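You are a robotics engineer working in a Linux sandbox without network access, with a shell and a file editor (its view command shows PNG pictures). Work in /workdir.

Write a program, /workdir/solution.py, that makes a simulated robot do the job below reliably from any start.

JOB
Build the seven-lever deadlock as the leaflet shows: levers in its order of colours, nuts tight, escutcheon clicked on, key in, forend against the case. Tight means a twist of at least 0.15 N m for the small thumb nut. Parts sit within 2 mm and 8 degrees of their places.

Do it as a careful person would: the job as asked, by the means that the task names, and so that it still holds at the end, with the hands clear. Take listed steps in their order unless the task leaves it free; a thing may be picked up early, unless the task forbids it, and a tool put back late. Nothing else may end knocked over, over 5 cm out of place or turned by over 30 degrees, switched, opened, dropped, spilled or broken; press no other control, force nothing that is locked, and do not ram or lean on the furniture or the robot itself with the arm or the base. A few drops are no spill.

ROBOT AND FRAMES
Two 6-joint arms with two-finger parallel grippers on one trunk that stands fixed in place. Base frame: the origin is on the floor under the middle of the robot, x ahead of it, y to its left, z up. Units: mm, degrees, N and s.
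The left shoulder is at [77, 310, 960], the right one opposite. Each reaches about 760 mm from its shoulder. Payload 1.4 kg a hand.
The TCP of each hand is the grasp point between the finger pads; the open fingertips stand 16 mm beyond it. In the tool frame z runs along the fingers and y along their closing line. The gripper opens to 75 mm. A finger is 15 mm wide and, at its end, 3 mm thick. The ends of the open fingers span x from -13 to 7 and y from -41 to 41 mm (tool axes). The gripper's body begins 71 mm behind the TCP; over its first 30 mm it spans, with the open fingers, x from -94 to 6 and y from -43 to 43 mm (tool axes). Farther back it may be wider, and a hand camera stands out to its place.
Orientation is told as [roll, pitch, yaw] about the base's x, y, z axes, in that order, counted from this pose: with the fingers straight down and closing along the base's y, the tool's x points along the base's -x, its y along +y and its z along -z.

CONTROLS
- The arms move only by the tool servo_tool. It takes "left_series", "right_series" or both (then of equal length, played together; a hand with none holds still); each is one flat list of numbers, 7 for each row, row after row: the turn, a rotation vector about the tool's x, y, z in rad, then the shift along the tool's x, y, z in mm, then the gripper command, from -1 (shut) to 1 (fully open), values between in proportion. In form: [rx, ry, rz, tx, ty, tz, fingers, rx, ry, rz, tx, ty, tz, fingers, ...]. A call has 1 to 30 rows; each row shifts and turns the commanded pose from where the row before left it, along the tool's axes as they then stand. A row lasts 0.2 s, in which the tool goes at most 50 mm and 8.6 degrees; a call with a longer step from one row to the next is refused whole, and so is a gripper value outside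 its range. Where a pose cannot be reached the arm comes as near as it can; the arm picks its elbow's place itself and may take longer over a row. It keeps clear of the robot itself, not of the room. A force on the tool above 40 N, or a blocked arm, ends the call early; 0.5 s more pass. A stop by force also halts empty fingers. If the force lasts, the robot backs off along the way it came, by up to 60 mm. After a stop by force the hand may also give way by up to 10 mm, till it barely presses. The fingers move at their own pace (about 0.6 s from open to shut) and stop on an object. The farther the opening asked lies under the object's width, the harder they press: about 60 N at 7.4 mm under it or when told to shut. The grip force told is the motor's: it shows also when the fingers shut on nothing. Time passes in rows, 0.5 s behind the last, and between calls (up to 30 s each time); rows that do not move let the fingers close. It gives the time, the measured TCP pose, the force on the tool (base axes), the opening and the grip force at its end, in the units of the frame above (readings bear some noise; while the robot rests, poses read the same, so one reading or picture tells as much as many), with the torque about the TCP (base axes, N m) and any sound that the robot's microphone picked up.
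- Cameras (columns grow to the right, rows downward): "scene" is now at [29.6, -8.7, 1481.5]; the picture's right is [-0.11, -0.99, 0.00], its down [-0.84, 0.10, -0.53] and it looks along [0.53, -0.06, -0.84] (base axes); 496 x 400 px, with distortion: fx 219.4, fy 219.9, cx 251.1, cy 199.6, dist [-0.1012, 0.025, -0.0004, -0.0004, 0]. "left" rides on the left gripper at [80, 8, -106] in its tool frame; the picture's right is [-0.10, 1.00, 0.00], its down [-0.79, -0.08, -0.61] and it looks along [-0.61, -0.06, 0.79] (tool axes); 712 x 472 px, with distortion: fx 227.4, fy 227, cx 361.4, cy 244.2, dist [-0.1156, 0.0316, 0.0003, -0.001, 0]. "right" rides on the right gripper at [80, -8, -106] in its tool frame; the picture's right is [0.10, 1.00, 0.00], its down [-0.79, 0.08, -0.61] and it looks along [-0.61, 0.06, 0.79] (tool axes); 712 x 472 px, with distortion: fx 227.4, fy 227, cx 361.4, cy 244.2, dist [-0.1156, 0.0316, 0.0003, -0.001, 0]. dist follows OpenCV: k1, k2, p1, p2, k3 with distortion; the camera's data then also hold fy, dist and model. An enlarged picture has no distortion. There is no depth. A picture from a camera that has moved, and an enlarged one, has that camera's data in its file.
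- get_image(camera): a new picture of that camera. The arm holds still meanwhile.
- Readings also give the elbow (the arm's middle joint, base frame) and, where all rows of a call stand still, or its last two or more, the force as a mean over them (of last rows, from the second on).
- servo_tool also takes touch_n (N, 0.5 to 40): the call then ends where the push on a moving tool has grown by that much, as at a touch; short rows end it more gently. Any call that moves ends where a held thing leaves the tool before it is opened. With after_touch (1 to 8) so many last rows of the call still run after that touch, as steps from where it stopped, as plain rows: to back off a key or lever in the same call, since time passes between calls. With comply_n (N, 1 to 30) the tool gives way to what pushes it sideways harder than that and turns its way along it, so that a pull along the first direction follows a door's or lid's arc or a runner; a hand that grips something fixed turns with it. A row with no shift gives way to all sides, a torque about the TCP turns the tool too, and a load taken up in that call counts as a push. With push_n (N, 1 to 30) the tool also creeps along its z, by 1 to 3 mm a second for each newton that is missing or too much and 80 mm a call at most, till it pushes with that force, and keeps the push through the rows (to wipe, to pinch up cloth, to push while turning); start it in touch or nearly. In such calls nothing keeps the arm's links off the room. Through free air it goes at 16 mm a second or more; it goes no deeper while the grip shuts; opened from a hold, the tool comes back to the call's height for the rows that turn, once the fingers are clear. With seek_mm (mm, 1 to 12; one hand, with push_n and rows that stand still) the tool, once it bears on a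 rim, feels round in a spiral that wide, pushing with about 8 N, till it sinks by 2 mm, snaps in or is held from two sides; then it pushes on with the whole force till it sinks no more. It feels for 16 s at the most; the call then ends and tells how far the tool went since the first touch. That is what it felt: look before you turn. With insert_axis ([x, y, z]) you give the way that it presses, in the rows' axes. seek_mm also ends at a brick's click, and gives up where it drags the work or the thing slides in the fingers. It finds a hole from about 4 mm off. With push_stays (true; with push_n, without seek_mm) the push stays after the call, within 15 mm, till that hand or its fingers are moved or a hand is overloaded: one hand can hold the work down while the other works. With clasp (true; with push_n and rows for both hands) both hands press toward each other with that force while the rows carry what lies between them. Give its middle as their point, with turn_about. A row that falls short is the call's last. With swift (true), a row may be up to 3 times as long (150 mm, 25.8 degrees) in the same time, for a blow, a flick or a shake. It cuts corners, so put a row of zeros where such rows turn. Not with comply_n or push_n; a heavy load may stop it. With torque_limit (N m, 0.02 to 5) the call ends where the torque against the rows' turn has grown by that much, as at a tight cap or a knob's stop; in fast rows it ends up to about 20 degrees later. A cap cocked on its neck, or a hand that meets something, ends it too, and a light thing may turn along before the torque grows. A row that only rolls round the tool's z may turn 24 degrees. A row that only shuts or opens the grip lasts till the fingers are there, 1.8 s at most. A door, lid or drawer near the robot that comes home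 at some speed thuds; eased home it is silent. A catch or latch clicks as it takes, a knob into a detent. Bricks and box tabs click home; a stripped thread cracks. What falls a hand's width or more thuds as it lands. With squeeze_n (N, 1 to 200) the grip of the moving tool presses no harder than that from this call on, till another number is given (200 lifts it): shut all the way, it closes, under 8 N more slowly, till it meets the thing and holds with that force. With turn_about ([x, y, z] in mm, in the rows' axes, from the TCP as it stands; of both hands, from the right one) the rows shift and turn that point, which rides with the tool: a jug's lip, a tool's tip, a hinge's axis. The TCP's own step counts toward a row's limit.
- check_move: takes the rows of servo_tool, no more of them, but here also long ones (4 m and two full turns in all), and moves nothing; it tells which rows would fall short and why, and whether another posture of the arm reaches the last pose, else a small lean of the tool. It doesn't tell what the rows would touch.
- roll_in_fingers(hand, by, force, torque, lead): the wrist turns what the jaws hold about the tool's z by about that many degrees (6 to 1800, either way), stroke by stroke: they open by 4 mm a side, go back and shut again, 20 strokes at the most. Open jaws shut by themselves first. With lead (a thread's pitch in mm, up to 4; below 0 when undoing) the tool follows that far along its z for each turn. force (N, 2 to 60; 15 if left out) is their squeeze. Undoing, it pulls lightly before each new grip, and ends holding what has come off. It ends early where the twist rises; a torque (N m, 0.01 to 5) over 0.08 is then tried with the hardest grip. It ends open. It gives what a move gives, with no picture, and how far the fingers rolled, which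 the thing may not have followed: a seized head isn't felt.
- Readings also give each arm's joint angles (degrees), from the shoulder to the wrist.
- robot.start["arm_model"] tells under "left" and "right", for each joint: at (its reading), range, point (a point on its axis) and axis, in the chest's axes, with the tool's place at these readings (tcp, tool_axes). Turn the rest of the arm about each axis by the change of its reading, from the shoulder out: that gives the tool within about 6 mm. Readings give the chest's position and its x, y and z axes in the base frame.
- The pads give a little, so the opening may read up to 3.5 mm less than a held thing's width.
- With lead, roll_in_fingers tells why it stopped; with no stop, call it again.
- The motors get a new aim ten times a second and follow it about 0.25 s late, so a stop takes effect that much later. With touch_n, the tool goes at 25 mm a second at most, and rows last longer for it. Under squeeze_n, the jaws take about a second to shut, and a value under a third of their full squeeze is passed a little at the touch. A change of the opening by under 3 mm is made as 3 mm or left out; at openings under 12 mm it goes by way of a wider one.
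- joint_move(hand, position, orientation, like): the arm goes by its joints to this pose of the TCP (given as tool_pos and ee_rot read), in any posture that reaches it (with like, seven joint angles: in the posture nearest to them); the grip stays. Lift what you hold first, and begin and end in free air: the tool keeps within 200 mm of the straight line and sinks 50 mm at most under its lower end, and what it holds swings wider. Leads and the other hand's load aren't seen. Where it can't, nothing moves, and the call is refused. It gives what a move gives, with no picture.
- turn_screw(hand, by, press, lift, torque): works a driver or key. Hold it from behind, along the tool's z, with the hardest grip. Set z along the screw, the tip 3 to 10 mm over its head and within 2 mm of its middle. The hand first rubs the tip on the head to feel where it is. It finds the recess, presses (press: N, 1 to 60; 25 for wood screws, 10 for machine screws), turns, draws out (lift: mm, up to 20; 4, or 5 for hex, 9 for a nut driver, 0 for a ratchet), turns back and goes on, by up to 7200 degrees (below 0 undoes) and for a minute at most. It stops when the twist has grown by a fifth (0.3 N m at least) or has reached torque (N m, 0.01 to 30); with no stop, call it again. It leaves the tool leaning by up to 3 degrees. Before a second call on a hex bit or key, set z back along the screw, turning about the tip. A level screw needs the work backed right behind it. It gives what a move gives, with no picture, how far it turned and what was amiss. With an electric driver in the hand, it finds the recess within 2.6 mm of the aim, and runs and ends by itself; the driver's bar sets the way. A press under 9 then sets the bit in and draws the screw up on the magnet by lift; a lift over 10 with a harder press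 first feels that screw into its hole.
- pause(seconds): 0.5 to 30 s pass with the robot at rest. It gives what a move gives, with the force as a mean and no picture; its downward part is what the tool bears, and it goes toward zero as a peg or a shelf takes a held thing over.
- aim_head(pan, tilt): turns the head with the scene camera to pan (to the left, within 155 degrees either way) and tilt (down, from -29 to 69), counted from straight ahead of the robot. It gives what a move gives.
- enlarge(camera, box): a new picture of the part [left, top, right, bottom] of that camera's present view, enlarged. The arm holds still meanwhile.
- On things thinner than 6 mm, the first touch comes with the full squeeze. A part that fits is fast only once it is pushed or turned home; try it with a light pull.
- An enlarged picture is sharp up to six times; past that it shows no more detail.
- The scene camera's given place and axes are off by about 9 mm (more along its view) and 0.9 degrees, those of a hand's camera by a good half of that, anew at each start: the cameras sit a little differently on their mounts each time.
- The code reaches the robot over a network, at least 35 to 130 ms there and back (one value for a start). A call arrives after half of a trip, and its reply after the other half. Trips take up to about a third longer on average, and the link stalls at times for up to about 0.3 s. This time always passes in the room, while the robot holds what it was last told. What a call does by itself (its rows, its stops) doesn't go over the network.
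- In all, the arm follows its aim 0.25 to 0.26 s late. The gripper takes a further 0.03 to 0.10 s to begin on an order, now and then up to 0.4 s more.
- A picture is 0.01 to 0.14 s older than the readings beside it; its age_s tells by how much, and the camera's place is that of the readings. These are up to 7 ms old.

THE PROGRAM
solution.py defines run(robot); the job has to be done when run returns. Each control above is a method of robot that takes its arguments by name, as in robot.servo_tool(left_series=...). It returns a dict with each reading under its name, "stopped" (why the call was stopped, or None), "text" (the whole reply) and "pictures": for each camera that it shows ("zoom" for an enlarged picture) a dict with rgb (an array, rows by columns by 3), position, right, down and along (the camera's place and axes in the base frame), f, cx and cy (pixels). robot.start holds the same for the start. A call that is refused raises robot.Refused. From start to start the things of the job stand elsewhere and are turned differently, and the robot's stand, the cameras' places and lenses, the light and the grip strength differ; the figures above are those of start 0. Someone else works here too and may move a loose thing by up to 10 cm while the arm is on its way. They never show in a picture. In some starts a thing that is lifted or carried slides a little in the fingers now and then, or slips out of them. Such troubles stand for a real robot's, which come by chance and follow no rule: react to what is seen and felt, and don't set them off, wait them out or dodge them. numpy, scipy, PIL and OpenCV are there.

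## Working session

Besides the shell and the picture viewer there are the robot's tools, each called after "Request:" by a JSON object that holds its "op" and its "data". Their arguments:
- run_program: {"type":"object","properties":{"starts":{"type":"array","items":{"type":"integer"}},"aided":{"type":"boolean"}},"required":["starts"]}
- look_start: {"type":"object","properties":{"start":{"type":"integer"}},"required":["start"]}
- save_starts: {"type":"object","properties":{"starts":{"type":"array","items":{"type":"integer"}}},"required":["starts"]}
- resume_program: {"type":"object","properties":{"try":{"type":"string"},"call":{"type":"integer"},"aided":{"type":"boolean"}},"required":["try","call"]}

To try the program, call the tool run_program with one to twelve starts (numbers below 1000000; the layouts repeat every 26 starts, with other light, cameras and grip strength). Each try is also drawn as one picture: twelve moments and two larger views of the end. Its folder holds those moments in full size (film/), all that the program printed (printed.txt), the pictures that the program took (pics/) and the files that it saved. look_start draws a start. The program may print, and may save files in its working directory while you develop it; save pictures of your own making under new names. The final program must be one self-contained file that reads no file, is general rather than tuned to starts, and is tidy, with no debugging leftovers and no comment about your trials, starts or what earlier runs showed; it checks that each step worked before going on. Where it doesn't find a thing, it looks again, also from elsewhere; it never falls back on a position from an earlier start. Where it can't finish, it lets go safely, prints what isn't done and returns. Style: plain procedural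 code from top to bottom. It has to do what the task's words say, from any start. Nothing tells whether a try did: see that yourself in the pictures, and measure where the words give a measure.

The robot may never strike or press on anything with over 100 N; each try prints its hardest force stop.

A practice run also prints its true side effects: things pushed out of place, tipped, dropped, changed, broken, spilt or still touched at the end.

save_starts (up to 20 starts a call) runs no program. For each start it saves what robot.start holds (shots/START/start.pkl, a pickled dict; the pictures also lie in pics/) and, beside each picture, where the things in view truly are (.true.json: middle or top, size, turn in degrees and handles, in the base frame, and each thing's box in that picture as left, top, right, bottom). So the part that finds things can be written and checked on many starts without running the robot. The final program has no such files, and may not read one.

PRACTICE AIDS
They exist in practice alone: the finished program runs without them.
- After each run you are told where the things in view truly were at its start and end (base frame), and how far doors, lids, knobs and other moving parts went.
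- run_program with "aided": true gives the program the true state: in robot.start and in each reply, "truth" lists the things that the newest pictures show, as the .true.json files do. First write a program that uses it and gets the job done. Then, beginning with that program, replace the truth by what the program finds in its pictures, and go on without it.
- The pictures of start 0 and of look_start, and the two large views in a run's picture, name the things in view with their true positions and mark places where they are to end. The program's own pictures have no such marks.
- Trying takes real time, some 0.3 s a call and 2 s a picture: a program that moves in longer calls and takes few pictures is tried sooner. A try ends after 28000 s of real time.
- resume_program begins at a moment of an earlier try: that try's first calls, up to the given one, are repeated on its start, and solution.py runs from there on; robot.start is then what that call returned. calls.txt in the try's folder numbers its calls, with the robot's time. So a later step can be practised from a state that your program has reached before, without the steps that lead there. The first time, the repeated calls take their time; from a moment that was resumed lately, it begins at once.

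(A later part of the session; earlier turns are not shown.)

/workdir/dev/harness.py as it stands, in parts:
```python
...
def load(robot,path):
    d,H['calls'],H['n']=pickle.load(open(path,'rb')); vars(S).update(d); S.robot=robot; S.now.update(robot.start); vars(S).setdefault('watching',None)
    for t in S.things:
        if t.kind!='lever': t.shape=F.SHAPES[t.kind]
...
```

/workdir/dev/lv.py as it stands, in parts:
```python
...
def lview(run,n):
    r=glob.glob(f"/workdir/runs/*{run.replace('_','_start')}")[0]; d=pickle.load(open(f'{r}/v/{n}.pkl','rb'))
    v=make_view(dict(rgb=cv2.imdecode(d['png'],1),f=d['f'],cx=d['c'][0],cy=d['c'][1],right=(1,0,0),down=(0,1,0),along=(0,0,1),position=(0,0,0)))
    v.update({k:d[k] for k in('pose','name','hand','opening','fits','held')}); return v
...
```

```bash
cd /workdir/dev; cat fit.py; cat harness.py stub.py res.sh final.py
```

```text
from grasp import *

# ---------------------------------------------------------------- putting parts in
# For each kind: where the fingertips push it home, their opening, the part's axis that they close along, and the force.
PUSHES = {
    "guide": ((0, 0, 22.5), 8, 0, 6),
    "slide": ((8, 0, TAIL), 0, 1, 6),
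    "lever": ((-6, 0, LEVER), 0, 1, 6),
    "cover": ((0, 8, COVER), 0, 1, 6),
    "escutcheon": ((0, 0, 12), 11, 0, 30),
    "key": ((0, 0, 70), 0, 1, 5),
    "forend": ((2, 0, 28), 0, 1, 6),
}


def off_seat(thing):
    """How far the held part is from its seat along the way in, and its greatest miss across that way."""
    own = corners(thing.shape, np.eye(4))[:4] * (0.7, 0.7, 1) if thing.kind != "nut" else np.zeros((1, 3))
    miss = apply(held_pose(), own) - apply(thing.seat, own)
    along = miss @ way_in(thing)
    return along.mean(), np.linalg.norm(miss - np.outer(along, way_in(thing)), axis=1).max()


def hand_for(thing, distance):
    """The hand's pose that has the held part so far from its seat."""
    return shifted(thing.seat, way_in(thing) * distance) @ inv(S.in_hand)


def post_watcher(side):
    """Takes the other hand to where its camera sees the held part from the side, well clear of the hand that holds it."""
    other, maps = "left" if side == "right" else "right", height_maps()
    mount = S.arms[other].mount
    spots = apply(held_pose(), surface(S.held.shape["quads"], 5.0))
    middle, options = spots.mean(0), []
    around = middle + np.mgrid[-50:51:25, -50:51:25, -40:41:20].reshape(3, -1).T
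    quads, own = screens({"name": other, "pose": np.eye(4)}, near(middle)), apply(inv(mount), fingers(75)["quads"])
    for x, y, z in product(range(220, 601, 60), middle[1] + SIGN[other] * np.array([280, 340]), TABLE + np.array([140, 200, 260])):
        for aside, lean in product((-30, -15, 0, 15, 30), (-40, -25, -10)):
            T = tool_pose((x, y, z), np.degrees(np.arctan2(middle[1] - y, middle[0] - x)) + aside, lean)
            C = inv(T @ mount)
            _, down, depth = apply(C, middle)
            if down < 0.2 * depth and abs(y) < 520 and reach_cost(other, [T]) + trunk_cost(other, T, 75) < 2:
                if hidden(apply(C, around), own).mean() < 0.03 and hand_room(maps, T, 75, "wide") > 40:
                    a, b = (P[:3, 3] - middle for P in (T @ mount, camera(side)))
                    shown = 1 - hidden(apply(C, spots), apply(C, quads)).mean()
                    options.append((shown * np.linalg.norm(np.cross(a, b)) / (a @ a), T))
    if options:
        note("watch", other, len(options), max(options, key=lambda option: option[0]))
        S.arms[other].opening, S.watching = 75.0, other
        go_over(other, max(options, key=lambda option: option[0])[1], 30)


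def sight_held():
    """Measures where the hand and its part truly are; False where the pictures do not tell."""
    views = [look_at_lock(side) for side in (S.working, S.watching) if side]
    return bool(views[0] and find_in_hand([view for view in views if view]))


def peck(side, thing, aim, depth):
    """Brings the held part up to its way in, always from the same side, and on to depth before aim; gives the arm's miss."""
    def at(distance):
        return inverse(side, shifted(aim, way_in(thing) * distance) @ inv(S.in_hand))

    start, entry = at(thing.clear + 4.5), at(thing.clear)
    aside = np.where(start - entry < -0.05, -1, 1) * (0.4, 0, 0, 0, 0.3, 1.0)
    goals = [start + aside * s for s in (0, 0.5, 1, 1, 0.5, 0, 0)]
    glide(side, goals + [at(d) for d in np.linspace(thing.clear + 4.5, depth, 8)[1:]], free=False)
    return held_pose()


def feed_in(side, thing, goal):
    """Tries the held part at its way in till it enters, each time where the tries so far make that likeliest."""
    lead, turn, way = np.zeros(3), 0.0, way_in(thing)
    across = np.delete(thing.seat[:3, :3], 0 if thing.kind == "forend" else 2, 1)
    sight = across.T @ (thing.seat - camera(side))[:3, 3]
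    sight /= np.linalg.norm(sight)
    places = np.mgrid[-3:3.1:0.2, -3:3.1:0.2].reshape(2, -1).T
    odds = np.exp(-np.hypot(places @ sight / (0.6 if S.watching else 1.2), places @ (sight[1], -sight[0]) / 0.4))
    unseen = 0
    for k in range(14 if S.watching else 7):
        place = thing.seat[:3, 3] + across @ places[odds.argmax()]
        depth = max(thing.clear - 6, goal - 1.5 if goal > 2.5 else -4) if k else thing.clear + 2
        P = peck(side, thing, pose(place + lead, rot(way * turn) @ thing.seat[:3, :3]), depth)
        miss = P[:3, 3] - place
        lead = np.clip(lead - 0.8 * (miss - way * (miss @ way if k else depth)), -6, 6)
        turn = np.clip(turn - 0.8 * rotvec(P[:3, :3] @ thing.seat[:3, :3].T) @ way, -3, 3)
        unseen = 0 if sight_held() else unseen + 1
        distance, miss = off_seat(thing)
        note("peck", k, distance - thing.clear, inv(thing.seat) @ held_pose())
        if unseen == 3 or miss > 12:
            return False
        if k and distance < thing.clear - 1.4 and miss < 4:
            return True
        if k and distance > thing.clear + 1.2:
            lead -= way
        elif k:
            stalled = across.T @ (held_pose() - thing.seat)[:3, 3]
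            odds *= 1 - 0.85 * np.exp(-((places - stalled) ** 2).sum(1) / 0.7)
            odds *= np.exp(0.3 / k ** 2 * (thing.clear - distance) * (places @ sight))
    return False


def wiggle(side, thing, start, end, radius):
    """Takes the held part from start to end along its way in, circling and twisting a little so that it finds its fit."""
    rows = 28 if radius else 6
    across = np.delete(thing.seat[:3, :3], 0 if thing.kind == "forend" else 2, 1)
    stop = thing.seat[:3, 0] * 3.0 * (thing.kind == "slide")
    goals = []
    for k in range(1, rows + 1):
        size = radius * min(k / 22, (rows - k) / 3, 1)
        centre = thing.seat[:3, 3] + stop + way_in(thing) * (start + (end - start) * min(k / 5, 1))
        P = pose(centre + size * across @ (np.cos(k * 0.9), np.sin(k * 0.9)), rot(way_in(thing) * 0.6 * size * np.sin(k * 0.55)) @ thing.seat[:3, :3])
        goals.append(inverse(side, P @ inv(S.in_hand)))
    return glide(side, goals, free=False)


def sink(side, thing, goal):
    """Lowers the held part under a light push till it is no farther than goal from its seat; False where it sticks."""
    stalls, after = 0, off_seat(thing)[0]
    while after > goal + 1.2:
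        if stalls and after < goal + (3.5 if thing.kind == "lever" else 2):
            break
        if stalls == 3:
            return False
        before = after
        wiggle(side, thing, before, max(before - 9, goal - (1 if thing.kind in SHORT else 4)), (0, 3, 6)[stalls])
        after, miss = off_seat(thing)
        note("sink", stalls, before, after, miss, S.now[side + "_wrist_force"])
        stalls = 0 if after < before - 4 else stalls + 1
    return True


def press(side, force, point):
    """Leans on what the hand touches at the point with a force (N), then eases off."""
    start, load = hand(side), load_angles(side, force, point)
    goal = inverse(side, shifted(start, 3 * force / np.linalg.norm(force)))
    if glide(side, [goal] * 20, False, np.outer(np.r_[np.linspace(0, 1, 17), 1, 1, 1], load)):
        note("press", force, S.now[side + "_wrist_force"], (hand(side) - start)[:3, 3], S.clicks)
        glide(side, [goal] * 8, False, np.outer(1 - eased(8), load))


def push_home(thing, distance, harder=0.0):
    """Pushes a part that is so far from its seat home with the fingertips; gives the hand that did it."""
    spot, opening, axis, force = PUSHES[thing.kind]
    way = -way_in(thing)
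    point = apply(thing.seat, spot) - distance * way
    maps, options = height_maps(thing), []
    finger = FINGER_POINTS + (0, opening / 2, 0)
    for side in SIGN:
        for yaw in yaw_of(thing.seat) + np.arange(0, 360, 15):
            for lean in LEANS:
                T = tool_pose((0, 0, 0), yaw, lean)
                tips = apply(T, np.concatenate([finger, finger * (1, -1, 1)]))
                tips = tips[tips[:, 2] < tips[:, 2].min() + 14]
                first = tips[tips @ way > (tips @ way).max() - 0.3].mean(0)
                T = shifted(T, point - first - 6 * way)
                end = shifted(T, way * (distance + 6))
                cost = reach_cost(side, (T, shifted(T, (0, 0, 25)), end))
                if cost < np.inf and first[2] < tips[:, 2].min() + 5 and min(hand_room(maps, P, opening, "tight") for P in (T, end)) > -0.5:
                    askew = np.linalg.norm(np.cross(T[:3, 1], thing.seat[:3, axis]))
                    options.append((cost + lean_cost(lean) + 3 * askew + 2 * (side != S.working), side, T))
    if not options:
        raise Stuck(f"no fingertip reaches the {thing.kind} to push it home")
    _, side, T = min(options, key=lambda option: option[0])
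    note("push", side, T)
    S.arms[side].opening = float(opening)
    travel(side, shifted(T, (0, 0, 20)))
    look_at_lock(side)
    move(side, T, 4, within=1.2)
    glide(side, line(side, T, shifted(T, way * (distance + 6)), 1.5), free=False)
    press(side, (force + harder) * way, point)
    move(side, T, 3)
    move(side, shifted(T, (0, 0, 30)), 5)
    return side


def measure_seated(side, thing):
    """Looks at a part in the lock; gives its pose in its seat's frame, or None where it does not show there."""
    set_jaws(side, 75)
    view = look_at_lock(side)
    if view is None:
        return None
    guess, hide = inv(view["pose"]) @ thing.seat, screens(view, near(thing.seat[:3, 3], thing))
    starts = [guess @ pose(inv(thing.seat)[:3, :3] @ way_in(thing) * d) for d in np.arange(0, thing.clear + 3, 2.5)]
    fits = [refine(view, looks(thing), T, T, (2, 2, 2, 1, 1, 1.5), hide, (4, 2.5, 1.5, 1)) for T in starts]
    T, score = max(fits, key=lambda fit: fit[1] + 0.05 * (fit is fits[0]))
    note("seated", thing, score, fits[0][1], inv(guess) @ T)
    found = inv(guess) @ T
    return found if score > (0.33 if thing.kind == "cover" else 0.44) and not (thing.kind == "lever" and found[2, 3] < -1.8) else None


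def look_again(thing):
    """Measures a part in the lock from other sides; gives the hand and what measure_seated gives."""
    maps, tried = height_maps(), [joints(S.working)]
    options = [(side, q) for side in SIGN for q in viewpoints(side, thing.seat[:3, 3], maps, 85)]
    for _ in range(min(2, len(options))):
        side, q = max(options, key=lambda option: min(abs(option[1][5] - seen[5]) for seen in tried) + 100 * (option[0] == S.working))
        tried.append(q)
        travel(side, forward(side, q))
        found = measure_seated(side, thing)
        if found is not None:
            return side, found
    return S.working, None


def see_home(side, thing, clicks):
    """Checks that a part that was let go sits in its place, and pushes it where it does not; False where it has to be taken again."""
    if thing.kind == "forend":
        side = push_home(thing, SHORT["forend"])
    for pushes in range(4):
        found = measure_seated(side, thing)
        if found is None:
            side, found = look_again(thing)
        if found is None and thing.kind == "cover":
            return True
        if found is None:
            find_again(thing)
            return False
        thing.pose = thing.seat @ found
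        high = (thing.pose - thing.seat)[:3, 3] @ way_in(thing)
        aside = np.linalg.norm((thing.pose - thing.seat)[:3, 3] - high * way_in(thing))
        if thing.kind == "nut":
            return high < 10 and aside < 3
        if aside > 3 or pushes == 3:
            break
        if high < 1.7 and gap(thing.pose, thing.seat)[1] < 4.5 and (thing.kind != "escutcheon" or S.clicks > clicks and pushes):
            return True
        side = push_home(thing, max(high, 0), 3 * pushes)
    return aside < 3 and high < 2.4


def put_in(side, thing, width):
    """Takes the held part to its seat and lets it go there; False where it does not go in."""
    maps = height_maps()
    travel(side, shifted(hand_for(thing, thing.clear + 4), (0, 0, 6)))
    for attempt in range(4 if thing.kind in ON_EDGE else 3):
        if not S.watching and (attempt or thing.kind in ("escutcheon", *ON_EDGE)):
            post_watcher(side)
        sight_held()
        goal = 5.0 if thing.kind == "nut" else SHORT.get(thing.kind) or release_height(maps, hand_for(thing, 0), width)
        if feed_in(side, thing, goal) and sink(side, thing, goal):
            note("before release", goal, off_seat(thing))
            let_go(side, maps, thing.clear - 2.8 - off_seat(thing)[0])
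            return True
        move(side, shifted(hand(side), way_in(thing) * (thing.clear + 5 - off_seat(thing)[0])), 3)
    return False


def install(thing):
    """Fetches a part and puts it in, by way of the bare top where it has to be taken anew."""
    failures = 0
    for _ in range(16):
        plan = plan_for(thing)
        if plan is None:
            if not look_round(thing.pose[:3, 3], 60) or not locate(S.working, thing):
                find_again(thing)
            plan = plan_for(thing)
        if plan is None:
            raise Stuck(f"no hand can take the {thing.kind} to its place")
        side = plan.side
        note("plan", thing, side, plan.grip.pose, plan.here, plan.there, plan.opening, plan.spot)
        try:
            if not pick(thing, plan):
                continue
            if plan.spot is not None:
                set_down(side, plan.spot)
                continue
            thing.seat, clicks = plan.seat, S.clicks
            if not put_in(side, thing, plan.grip.width):
                failures += 1
                if failures == 3 or thing.kind in ON_EDGE:
                    raise Stuck(f"the {thing.kind} does not go in")
                set_down(side)
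                continue
        except Slipped:
            thing.pose, S.held = held_pose(), None
            note("SLIPPED", thing, thing.pose)
            find_again(thing)
            continue
        if see_home(side, thing, clicks):
            thing.pose, thing.built = shifted(thing.seat, (0, 0, 5.0 * (thing.kind == "nut"))), True
            return
        thing.pose = flat(*thing.pose[:3, 3], yaw_of(thing.pose))
    raise Stuck(f"the {thing.kind} cannot be taken")


# ---------------------------------------------------------------- the nuts
STROKE_STEP = 7.5


def stroke_for(nut):
    """The arm, and the poses of its best clockwise stroke round a nut at its seat."""
    maps, best = height_maps(nut), (-np.inf, None, None)
    for side in SIGN:
        for lean in LEANS:
            poses = [pose(nut.seat[:3, 3]) @ grip_pose(yaw, lean, 0, 0, 3) for yaw in np.arange(180, -181, -STROKE_STEP)]
            costs = [reach_cost(side, (T, shifted(T, (0, 0, 20)))) if hand_room(maps, T, 36, "near") > 1 else np.inf for T in poses]
            for count in range(4, 26):
                for k in range(len(poses) - count + 1):
                    worth = count - 3 * max(costs[k:k + count]) - 2 * lean_cost(lean) + 3 * (side == S.working)
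                    if worth > best[0]:
                        best = (worth, side, poses[k:k + count])
    if best[1] is None:
        raise Stuck("no hand can turn the nut")
    return best[1:]


def nut_height(side, nut):
    """Measures how far a nut on its stud stands above its seat."""
    view = look_at_lock(side)
    if view:
        starts = [inv(view["pose"]) @ shifted(nut.seat, (0, 0, z)) for z in np.arange(0, 12, 1.5)]
        hide = screens(view, of_kind("escutcheon"))
        fits = [refine(view, nut.shape, T, T, (0.3, 0.3, 0.01, 0.5, 0.5, 1.5), hide, (3, 2, 1.5, 1)) for T in starts]
        T, score = max(fits, key=lambda fit: fit[1])
        note("nut", score, [round(f[1], 2) for f in fits])
        nut.pose = flat(*nut.seat[:2, 3], (view["pose"] @ T)[2, 3])
    return nut.pose[2, 3] - nut.seat[2, 3]


def run_down(side, nut, stroke):
    """Turns a nut down with a grip so light that it slips when the nut seats; False where the nut does not get there."""
    span = STROKE_STEP * (len(stroke) - 1)
    heights, spare, patience = [], 850.0, int(1800 / span)
    while spare > 0:
        heights.append(nut_height(side, nut))
        note("height", heights[-1], nutyaw())
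        height = np.median(heights[-3:])
        if height < 1.5:
            spare -= span
        elif len(heights) > patience + 2 and np.median(heights[-patience - 3:-patience]) - height < 0.8:
            return False
        poses = [shifted(T, (0, 0, max(height - 0.5, 0))) for T in stroke]
        move(side, poses[0], 3, within=2.0)
        set_jaws(side, 0, 12)
        glide(side, [inverse(side, shifted(T, (0, 0, -2))) for T in poses], free=False)
        set_jaws(side, 36)
        glide(side, [inverse(side, T) for T in poses[::-1]])
    return True


def nip_up(side, nut, stroke):
    """Turns a seated nut on with the hardest grip, till it holds the wrist back through a quarter turn, or for a whole turn."""
    centre, span = pose(nut.seat[:3, 3]), min(STROKE_STEP * (len(stroke) - 1), 45)
    held_back = 0.0
    for _ in range(int(540 / span)):
        look_at_lock(side)
        move(side, stroke[0], 3, within=1.0)
        set_jaws(side, 0)
        start = hand(side)
        glide(side, [inverse(side, centre @ flat(yaw=-a) @ inv(centre) @ start) for a in np.linspace(0, span, 16)], free=False)
        lag, twist = span + yaw_of(hand(side) @ inv(start)), S.now[side + "_moment"][2]
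        note("nip", lag, twist, S.now[side + "_opening"], nutyaw())
        held_back += span * (S.now[side + "_opening"] > 17) * (1 if lag > 0.7 or twist > 0.15 else 0.25)
        glide(side, [joints(side)] * 2, free=False)
        set_jaws(side, 36)
        if held_back >= 90:
            return True
    return False


def tighten(nut):
    side, stroke = stroke_for(nut)
    note("stroke", side, len(stroke), stroke[0])
    S.arms[side].opening = 36.0
    travel(side, shifted(stroke[0], (0, 0, 22)))
    tight = run_down(side, nut, stroke) and nip_up(side, nut, stroke)
    move(side, shifted(hand(side), (0, 0, 25)), 5)
    if not tight:
        raise Stuck("a nut does not come tight")
import sys,pickle,time,traceback,os,json; sys.path.insert(0,'/workdir/dev')
import numpy as np, cv2
import full as F
from full import S
np.set_printoptions(precision=1,suppress=True,linewidth=200)
H=dict(calls=0,n=0,view=None,depth=0); LOG=open('log.txt','w'); os.makedirs('v',exist_ok=True); T0=time.time()
def fmt(x):
    if isinstance(x,np.ndarray) and x.shape==(4,4): return f"[{x[0,3]:.1f} {x[1,3]:.1f} {x[2,3]:.1f}|{' '.join(f'{a:.1f}' for a in F.rotvec(x[:3,:3]))}]"
    if isinstance(x,(float,np.floating)): return f'{x:.2f}'
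    if hasattr(x,'kind'): return x.kind
    if isinstance(x,(tuple,list)): return '('+' '.join(fmt(a) for a in x[:8])+')'
    if isinstance(x,dict): return '{}'
    return str(x)
def note(*a):
    if a[0]=='ORDER': S.order=list(a[1]); return save('ready')
    if a[0]=='SAVE': return save(a[1])
    print(f"{H['calls']} {S.now['time_s']:.0f}s v{H['n']}",*[fmt(x) for x in a],file=LOG,flush=True)
F.note=note
def overlay(view,shape,T,screens,im,col):
    X,al=F.edge_points(shape,*F.outline(view,shape,T,screens,step=4))
    if not len(X): return
    P,uv,n=F.project_edges(view,T,X,al); off,w=F.nearest_edges(view,uv,n,1.0)
    for p,ww in zip(uv,w): cv2.circle(im,(int(p[0]*16),int(p[1]*16)),12,col if ww>0.3 else (255,0,0),-1,cv2.LINE_AA,4)
PEND=[]
def flush(keep=0):
    while len(PEND)>keep: flush1(PEND.pop(0))
def flush1(v):
    im=(255*(v['rgb']/255.)**.7).astype(np.uint8)
    fits=v.get('fits',{})
    if v['name']=='scene' and v['size'][0]>1000:
        for t in S.things: overlay(v,t.shape,F.inv(v['pose'])@t.pose if t.kind!='leaflet' else t.seen,None,im,(0,255,255))
    else:
        for k,(sh,T,scr,s) in enumerate(fits.values()):
            overlay(v,sh,T,scr,im,[(0,255,255),(255,255,0),(255,0,255)][k%3]); cv2.putText(im,f'{s:.2f}',(80+50*k,14),0,.5,(255,255,0),1)
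    cv2.imwrite(f"v/{v['n']}.jpg",im[...,::-1])
    pickle.dump({**{k:v[k] for k in('f','c','pose','name','hand','opening')},'png':cv2.imencode('.jpg',v['rgb'],[1,97])[1],'fits':[(len(sh['ends']),T,s) for sh,T,scr,s in fits.values()],'held':v['held']},open(f"v/{v['n']}.pkl",'wb'))
def viewer(f):
    def g(*a,**k):
        flush(1); v=f(*a,**k); H['n']+=1; v['n']=H['n']; PEND.append(v); s=v['name']
        v['hand']=F.hand(s) if s!='scene' else None; v['opening']=S.now.get(s+'_opening'); v['held']=S.held and S.held.kind; return v
    return g
F.look=viewer(F.look); F.top_view=viewer(F.top_view)
_refine=F.refine_in
def refine(sights,shape,T,*a,**k):
    T,s=_refine(sights,shape,T,*a,**k); key=len(shape['ends'])
    for view,C,screens in sights:
        d=view.setdefault('fits',{})
        if key not in d or s>d[key][3]: d[key]=(shape,C@T,screens,s)
    return T,s
F.refine_in=refine
_command=F.command
def command(control,**a):
    H['calls']+=1; r=_command(control,**a)
    ex=[l for l in r['text'].split('\n') if not l.startswith(('left_','right_','chest','head','time','stops so far','stopped in')) and 'allow a turn' not in l and l.strip()]
    if r.get('stopped') or (ex and control not in('enlarge','get_image')): note('!',control,str(r.get('stopped'))[:110],' / '.join(ex)[:300])
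    return r
F.command=command
def save(name):
    d={k:v for k,v in vars(S).items() if k!='robot'}; d['now']={k:v for k,v in S.now.items() if k not in('pictures','truth')}
    pickle.dump((d,H['calls'],H['n']),open(f"cp_{H['calls']}.pkl",'wb')); note('CHECKPOINT',name,f'real {time.time()-T0:.0f}')
def load(robot,path):
    d,H['calls'],H['n']=pickle.load(open(path,'rb')); vars(S).update(d); S.robot=robot; S.now.update(robot.start); vars(S).setdefault('watching',None)
    for t in S.things:
        if t.kind!='lever': t.shape=F.SHAPES[t.kind]
def guard(f):
    def run(robot):
        try: f(robot)
        except Exception: print(traceback.format_exc()[-900:]); LOG.write(traceback.format_exc())
        flush(); LOG.flush()
    return run
GL=[]
_glide=F.glide
def glide(side,goals,free=True,extra=0.0):
    arm=S.arms[side]; q0=F.joints(side); a0=arm.aim.copy(); r=_glide(side,goals,free,extra); q1=F.joints(side)
    with open('glide.txt','a') as f, np.printoptions(precision=2,floatmode='fixed',sign=' '):
        print(H['calls'],side[0],len(goals),'F' if free else 'C','q',q1.round(),'sag',arm.sag.round(1),'err',q1-goals[-1],'lag',arm.aim-F.read_joints(side),'mm',(F.hand(side)-F.forward(side,goals[-1]))[:3,3].round(1),'f',np.array(S.now[side+'_wrist_force']).round(0),file=f)
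    return r
F.glide=glide
def photo(n=3,sides=('left','right'),dist=60):
    case=F.of_kind('case')[0]
    for side in sides:
        maps=F.height_maps(); opts=F.viewpoints(side,F.apply(case.pose,(0,0,40)),maps,dist); vis=[]
        for _ in range(min(n,len(opts))):
            sp=[min([np.linalg.norm(q-v) for v in vis],default=-abs(q[5])) for q in opts]; vis.append(opts[int(np.argmax(sp))])
            S.arms[side].opening=75; F.travel(side,F.forward(side,vis[-1]),20); F.look_at_lock(side)
def nutyaw(): return [t["yaw"] for t in S.now.get("truth") or [] if "nut" in t["name"] and t["centre"][2] > 780]
F.nutyaw=nutyaw
def go_on(path,count=99):
    def run(robot):
        load(robot,path); to_do=[t for t in S.order if not t.built][:count]
        try:
            for t in to_do:
                F.install(t)
                if t.kind=='nut': save('nut'); F.tighten(t)
                save(t.kind)
            F.park()
        except F.Stuck as e: F.give_up(e,'rest')
    return guard(run)
import sys; sys.path.insert(0,'/workdir/dev')
from harness import *
run=guard(F.run)
#!/bin/bash
# res.sh RUN_START call [count]
d=$(ls -d /workdir/runs/*${1/_/_start}*|head -1)
printf "import sys; sys.path.insert(0,'/workdir/dev')\nfrom harness import *\nrun=go_on('$d/cp_$2.pkl',${3:-99})\n" > /workdir/solution.py
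# writes the self-contained program
import re,subprocess,sys
subprocess.run([sys.executable,'/workdir/dev/build.py'])
s=''.join(l for l in open('/workdir/dev/full.py') if not l.lstrip().startswith('note('))
assert 'note(' not in s and 'nutyaw' not in s
compile(s,'x','exec'); open(sys.argv[1] if len(sys.argv)>1 else '/workdir/solution.py','w').write(s); print(s.count('\n'))
```

```bash
cd /workdir/runs; grep -H "SLIPPED\|found again" */log.txt */*/log.txt 2>/dev/null | cut -c1-170 | head -40; ls -d *035*; ls $(ls -d *035*|head -1); cat ../dev/q1.py ../dev/x1.py ../dev/ed.py ../dev/sm.py
```

```text
024_start0/log.txt:196 403s v54 SLIPPED lever [517.8 1.0 817.7|-3.4 1.3 -75.9]
024_start0/log.txt:216 418s v56 found again lever 0.77 [432.0 -24.6 740.0|0.0 0.0 173.8] [2.4 -84.9 -82.7|1.2 3.8 -110.3]
026_start1/log.txt:311 608s v90 found again nut 0.85 [463.4 -493.5 740.0|0.0 0.0 0.0] [2.8 -79.7 0.0|0.0 0.0 1.5]
026_start6/log.txt:109 218s v32 SLIPPED lever [393.5 48.5 776.4|-0.2 -0.2 87.6]
026_start6/log.txt:113 224s v33 found again lever 0.72 [400.1 68.1 740.0|0.0 0.0 96.9] [19.8 -5.6 -36.5|0.3 0.0 9.3]
026_start9/log.txt:107 190s v35 found again lever 0.79 [397.4 142.3 758.0|-0.0 -0.0 -155.7] [-7.6 10.7 -0.0|0.0 0.0 -0.4]
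026_start9/log.txt:210 389s v66 found again lever 0.68 [422.7 90.2 750.0|-0.0 -0.0 -160.5] [-12.0 8.9 -8.0|0.0 0.0 0.3]
028_start11/log.txt:166 338s v42 found again lever 0.84 [324.6 71.3 740.0|-0.0 -0.0 -118.7] [-81.8 -6.7 0.0|0.0 0.0 1.8]
028_start8/log.txt:293 628s v91 SLIPPED cover [392.4 -150.1 766.3|-0.4 1.5 -101.8]
028_start8/log.txt:315 652s v93 found again cover 0.65 [383.1 -14.0 740.7|0.0 0.0 -71.2] [-131.0 -36.4 -27.7|1.1 -0.9 30.6]
032_start18/log.txt:131 234s v35 found again lever 0.81 [367.2 -182.3 740.0|0.0 0.0 -58.7] [83.5 -39.3 0.0|0.0 0.0 1.2]
032_start3/log.txt:107 237s v34 SLIPPED slide [261.1 -220.5 774.4|1.7 -0.6 -12.0]
032_start3/log.txt:111 245s v35 found again slide 0.87 [252.5 -226.3 740.0|0.0 0.0 -18.6] [-7.5 -8.4 -34.1|-1.8 0.3 -6.6]
032_start3/log.txt:149 334s v44 SLIPPED lever [200.0 121.6 827.9|-0.3 -0.3 164.0]
032_start3/log.txt:153 341s v45 found again lever 0.78 [205.8 119.5 758.1|0.0 0.0 164.9] [-5.9 0.7 -69.8|0.2 -0.2 0.9]
034_start13/log.txt:289 661s v85 found again nut 0.86 [463.3 -391.7 740.0|0.0 0.0 -0.1] [-62.2 37.6 -0.0|0.0 0.0 -0.6]
034_start14/log.txt:161 402s v51 SLIPPED lever [451.2 132.1 826.5|-6.6 10.7 -139.3]
034_start19/log.txt:61 146s v21 found again guide 0.88 [438.8 -121.8 740.0|-0.0 -0.0 -175.4] [-42.1 58.5 0.0|0.0 0.0 4.0]
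034_start19/log.txt:588 1570s v143 SLIPPED escutcheon [573.7 -243.4 824.6|-0.4 1.2 116.8]
034_start19/log.txt:593 1584s v144 found again escutcheon 0.64 [552.0 -205.8 740.2|-0.0 -0.0 -115.8] [44.6 1.4 -83.8|-1.3 0.3 127.3]
034_start3/log.txt:118 296s v34 SLIPPED slide [302.6 -173.7 757.9|0.2 0.2 -1.2]
034_start3/log.txt:122 304s v35 found again slide 0.89 [296.3 -176.8 740.1|0.0 0.0 -0.4] [-6.1 -3.3 -17.7|-0.2 -0.2 0.8]
034_start3/log.txt:293 748s v75 SLIPPED lever [212.0 42.1 892.0|-12.2 6.9 158.0]
034_start36/log.txt:159 363s v48 SLIPPED lever [384.4 186.5 775.1|-0.6 -0.4 170.3]
034_start36/log.txt:163 370s v49 found again lever 0.74 [383.6 187.5 758.1|0.0 0.0 170.0] [1.1 -0.8 -16.9|0.3 -0.3 -0.4]
034_start36/log.txt:662 1685s v168 SLIPPED escutcheon [528.0 -268.3 757.1|-0.1 0.1 -78.0]
034_start36/log.txt:666 1693s v169 found again escutcheon 0.80 [523.9 -265.7 740.0|0.0 0.0 -79.2] [-3.4 -3.4 -17.1|0.1 0.0 -1.3]
034_start37/log.txt:96 231s v33 found again slide 0.90 [211.0 -193.0 740.0|-0.0 -0.0 -163.0] [72.3 33.6 0.0|0.0 0.0 5.8]
034_start6/log.txt:207 473s v57 SLIPPED lever [447.0 88.0 835.2|0.8 1.1 172.6]
034_start6/log.txt:212 484s v58 found again lever 0.52 [453.8 105.2 758.2|0.0 0.0 152.9] [-5.2 -19.0 -76.7|-0.9 0.4 -19.6]
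034_start6/log.txt:265 635s v69 SLIPPED lever [570.1 233.7 819.7|-5.3 5.9 -175.4]
034_start6/log.txt:269 644s v70 found again lever 0.54 [561.7 254.4 759.3|-0.0 -0.0 -155.4] [3.2 -17.1 -62.0|4.5 2.6 20.2]
034_start6/log.txt:350 881s v88 SLIPPED cover [539.6 -58.4 814.3|-0.0 0.1 -90.4]
035_start15/log.txt:104 256s v28 found again nut 0.76 [403.6 -385.1 740.0|0.0 0.0 -0.0] [-59.5 -64.4 0.0|0.0 0.0 -0.7]
035_start15
035_start4
calls.txt
cp_118.pkl
cp_134.pkl
cp_152.pkl
cp_163.pkl
cp_179.pkl
cp_62.pkl
cp_81.pkl
cp_98.pkl
film
film.png
glide.txt
log.txt
pics
printed.txt
solution.py
v
import pickle,sys,numpy as np,full as F,glob
from full import S,SimpleNamespace as NS
np.set_printoptions(precision=1,suppress=True,linewidth=200)
F.note=lambda *a:None
def ld(run,call=None):
    d=glob.glob(f'/workdir/runs/*{run.replace("_","_start")}')[0]
    cs=sorted(int(p.split('_')[-1][:-4]) for p in glob.glob(d+'/cp_*.pkl')); c=max(x for x in cs if call is None or x<=call)
    vars(S).update(pickle.load(open(f'{d}/cp_{c}.pkl','rb'))[0]); return d
def vw(d,n): return pickle.load(open(f'{d}/v/{n}.pkl','rb'))
if __name__=='__main__':
    d=ld('28_11',300); v=vw(d,79); T=v['pose']@F.inv(S.arms['left'].mount)
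    t=[t for t in S.order if not t.built][0]; maps=F.height_maps(t)
    print(F.inv(F.of_kind('case')[0].pose)@T)
    print([(s,round(F.hand_room(maps,F.shifted(T,(0,0,-0.5)),23.5+s,'tight'),2)) for s in (0,3,4.5,6.5,9.5,13.5)])
    for run in ('28_10','28_2'):
        ld(run); t=[t for t in S.order if not t.built][0]; print(run,t.kind,t.pose[:3,3],F.yaw_of(t.pose),{s:a.usual for s,a in S.arms.items()})
        maps=(F.height_maps(),F.height_maps(t)); rows=[]
        for side in F.SIGN:
            for g in F.grips_of(t):
                T=t.pose@g.pose; q=np.array([F.inverse(side,P) for P in (T,F.shifted(T,(0,0,F.HOVER)))])
                jr=min(F.joint_room(q),F.joint_room(q-S.arms[side].usual))
                op=g.width+9; room=min(F.hand_room(maps[0],T,op,'near'),F.hand_room(maps[1],T,g.width,'tight'))
                rows.append((min(jr-4,room,0 if F.clear_of_trunk(side,T,op) else -5),side,F.rotvec(g.pose[:3,:3]),g.pose[:3,3],F.tilt_of(T@F.pose(R=F.FINGERS_DOWN)),jr,room,F.clear_of_trunk(side,T,op),F.seat_cost(side,g,t,maps[1])[0],q[0]))
        for r in sorted(rows,key=lambda r:-r[0])[:7]: print('  ',*[f'{a:.1f}' if isinstance(a,float) else a for a in r])
import sys; sys.path.insert(0,'/workdir/dev')
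from harness import *
NM={'deadlock slide':'slide','key guide':'guide','keyhole escutcheon':'escutcheon','deadlock lever':'lever','small thumb nut':'nut','deadlock cover':'cover','deadlock key':'key','deadlock forend':'forend'}
def grab(t,lean=0):
    for _ in range(4):
        maps=(F.height_maps(),F.height_maps(t)); opts=[]
        for side in F.SIGN:
            for g in F.grips_of(t,t.pose[2,3]):
                c,o=F.pick_cost(side,g,t.pose,maps)
                if c<np.inf: opts.append((c+(g.cost if not lean else 30*g.pose[2,0]),F.SimpleNamespace(side=side,grip=g,opening=o)))
        if not opts: return None
        p=min(opts,key=lambda o:o[0])[1]
        if F.pick(t,p): return p.side
def drop(t,how,rng):
    side=grab(t,how=='flip')
    if not side: return None
    if how=='stand': P=t.pose@F.flat(*rng.uniform(-28,28,2),22,rng.uniform(-70,70))
    elif how=='lock': P=F.of_kind('case')[0].pose@F.flat(rng.uniform(-45,10),rng.uniform(-25,25),78,rng.uniform(-30,30))
    else:
        maps=F.height_maps(); P=F.shifted(min(F.free_spots(t,maps['tight']),key=lambda P:F.lay_cost(side,P@F.inv(S.in_hand),S.width+12,maps)+rng.uniform(0,3)),(0,0,18))
    T=P@F.inv(S.in_hand); F.travel(side,T)
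    if how in('flip','tip'):
        for a in range(-115 if how=='flip' else -70,0,5):
            U=T@F.pose(R=F.rot((0,a,0))); U=F.shifted(U,(0,0,max(0,15-F.hand_room(maps,U,75,'wide'),755-F.corners(t.shape,U@S.in_hand)[:,2].min())))
            if F.joint_room(F.inverse(side,U))>5: break
        note('tilt',a,U); F.move(side,F.shifted(T,(0,0,U[2,3]-T[2,3]+20))); F.move(side,F.shifted(U,(0,0,20))); F.move(side,U)
    t.pose=F.held_pose(); S.held=None; F.set_jaws(side,75); return side
def job(robot):
    F.begin(robot); F.prepare(); S.order=F.build_order(); rng=np.random.default_rng(int(S.now['left_tool_pos'][0]*10))
    lv=F.of_kind('lever'); o=F.of_kind
    for t,how in [(o('cover')[0],'stand'),(o('slide')[0],'tip'),(o('guide')[0],'tip'),(o('nut')[0],'flip'),(o('nut')[1],'low'),(o('escutcheon')[0],'flip'),(o('key')[0],'low'),(o('forend')[0],'tip'),
                  (lv[0],'flip'),(lv[1],'lock'),(lv[2],'stand'),(lv[3],'lock'),(lv[4],'stand')]:
        try:
            if not drop(t,how,rng): continue
        except F.Slipped: t.pose=F.held_pose(); S.held=None; how='slip'
        last=t.pose.copy(); v=F.look_round(last[:3,3],70)
        tr=[x for x in S.now.get('truth') or [] if NM.get(x['name'])==t.kind]
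        others=[u.pose[:2,3] for u in F.of_kind(t.kind) if u is not t]
        tr=[x for x in tr if all(np.linalg.norm(p-x['centre'][:2])>7 for p in others)]
        note('DROP',t,[i for i,u in enumerate(S.things) if u is t][0],how,last,json.dumps([(x['centre'],x['yaw'],x['tilt']) for x in tr])); save('drop')
        if tr: t.pose=F.flat(*tr[0]['centre'][:2],tr[0]['foot_top_z'][0] if t.kind!='lever' else tr[0]['foot_top_z'][1],tr[0]['yaw'])
    F.park(); F.top_view(); save('end')
run=guard(job)
def sub(f,a,b,n=1):
    s=open(f).read(); assert a in s,(f,a[:60]); open(f,'w').write(s.replace(a,b,n))
def between(f,a,b,new):
    s=open(f).read(); i=s.index(a); j=s.index(b,i) if b else len(s); open(f,'w').write(s[:i]+new+s[j:])
import sys,glob,re
# sm.py RUN [starts]: one line a part
for r in sorted(glob.glob(f'/workdir/runs/{int(sys.argv[1]):03d}_start*')):
    if len(sys.argv)>2 and r.split('start')[-1] not in sys.argv[2:]: continue
    print('==',r.split('/')[-1],end=''); cur=None; cnt={}
    def fl():
        global cnt
        if cnt: print(' '+' '.join(f'{k}{v}' for k,v in cnt.items()),end=''); cnt={}
    for l in open(r+'/log.txt'):
        w=l.split()
        if len(w)<4 or not w[0].isdigit():
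            if 'Error' in l or 'Stuck' in l or 'Refused' in l or 'full.py' in l: fl(); print('\n   '+l.strip()[-110:],end='')
            continue
        k=w[3]; rest=' '.join(w[4:])
        if k=='plan': fl(); print(f"\n{w[0]:>3} {w[2]} {w[4][:3]} {w[5][0]}{'' if w[-1]=='None' else ' STAGE'}",end='')
        elif k=='locate': s=re.findall(r'\(([^)]*)\)',rest)[0]; print(' L'+s.replace('0.','.').replace(' ','/'),end='')
        elif k in('peck','sink','height','nip','run'): cnt[k[0]]=cnt.get(k[0],0)+1
        elif k=='seated': fl(); print(' ='+' '.join(w[5:]).replace('0.','.'),end='')
        elif k in('lock','in','at','gripped','CHECKPOINT','before','nut','pressed','stroke','press','poke','poked','let','sight'): pass
        else: fl(); print(f" <{w[0]} {k} {rest[:90]}>",end='')
    fl(); print()
```

```bash
cd /workdir/dev; cat z2.py v.py; python3 - <<'E'
import cv2,pickle,numpy as np,glob
ims=[]
for run,n in [('035_start4',20),('035_start4',23),('035_start4',26),('035_start4',29),('035_start4',36),('035_start4',38),('035_start4',40),('035_start15',19),('035_start15',31),('034_start14',52),('034_start6',89),('034_start19',144)]:
    v=pickle.load(open(f'/workdir/runs/{run}/v/{n}.pkl','rb')); im=cv2.imdecode(v['png'],1)[...,::-1]
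    im=(255*(im/255.)**.7).astype(np.uint8); ims.append(cv2.resize(im,(534,354),interpolation=cv2.INTER_AREA))
cv2.imwrite('pics/m.png',np.vstack([np.hstack(ims[i:i+3]) for i in range(0,12,3)]))
E
```

```text
import sys,pickle,glob,cv2,numpy as np
# z2.py size scale RUN_START:id:u:v ...   raw crop above, overlay below
n,k=int(sys.argv[1]),float(sys.argv[2]); cols=[]
for a in sys.argv[3:]:
    r,i,*uv=a.split(':'); r=glob.glob(f"/workdir/runs/*{r.replace('_','_start')}")[0]
    v=pickle.load(open(f'{r}/v/{i}.pkl','rb')); raw=(255*(cv2.imdecode(v['png'],1)/255.)**.7).astype(np.uint8)[...,::-1]; ov=cv2.imread(f'{r}/v/{i}.jpg')
    if not uv: p=v['fits'][-1][1]@(0,0,12,1); uv=p[:2]/p[2]*v['f']+v['c']
    u,w=map(float,uv); M=np.array([[k,0,k*(n/2-u)],[0,k,k*(n/2-w)]])
    c=np.vstack([cv2.warpAffine(im,M,(int(n*k),)*2,flags=cv2.INTER_CUBIC) for im in (raw,ov)]); cv2.putText(c,a,(4,16),0,.6,(0,255,255),1); cols.append(c)
cv2.imwrite('/workdir/pics/m.png',np.hstack(cols))
import sys,cv2,glob; sys.path.insert(0,'/workdir/dev')
from vw import sheet
# v.py RUN_START cols scale ids...
r=glob.glob(f"/workdir/runs/*{sys.argv[1].replace('_','_start')}")[0]; ids=[]
for a in sys.argv[4:]: ids+=list(range(int(a.split('-')[0]),int(a.split('-')[-1])+1))
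sheet([cv2.imread(f'{r}/v/{i}.jpg')[...,::-1] for i in ids],int(sys.argv[2]),sc=float(sys.argv[3]),labels=ids)
```

View /workdir/dev/pics/m.png

```text
The path /workdir/dev/pics/m.png does not exist. Please provide a valid path.
```

```bash
cd /workdir/dev; cat > raw.py <<'E'
import cv2,pickle,numpy as np,glob,sys
# raw.py cols scale RUN_START:id ...
c,k=int(sys.argv[1]),float(sys.argv[2]); ims=[]
for a in sys.argv[3:]:
    r,n=a.split(':'); r=glob.glob(f"/workdir/runs/*{r.replace('_','_start')}")[0]
    v=pickle.load(open(f'{r}/v/{n}.pkl','rb')); im=cv2.imdecode(v['png'],1)[...,::-1]
    im=(255*(im/255.)**.7).astype(np.uint8); im=cv2.resize(im,(int(712*k),int(472*k)),interpolation=cv2.INTER_AREA); cv2.putText(im,a,(4,16),0,.5,(0,255,255),1); ims.append(im)
ims+=[0*ims[0]]*(-len(ims)%c)
cv2.imwrite('/workdir/pics/m.png',np.vstack([np.hstack(ims[i:i+c]) for i in range(0,len(ims),c)]))
E
python3 raw.py 3 0.7 35_4:{20,23,26,29,36,38,40} 35_15:{19,31} 34_14:52 34_6:89 34_19:144
```

```text
(no output)
```

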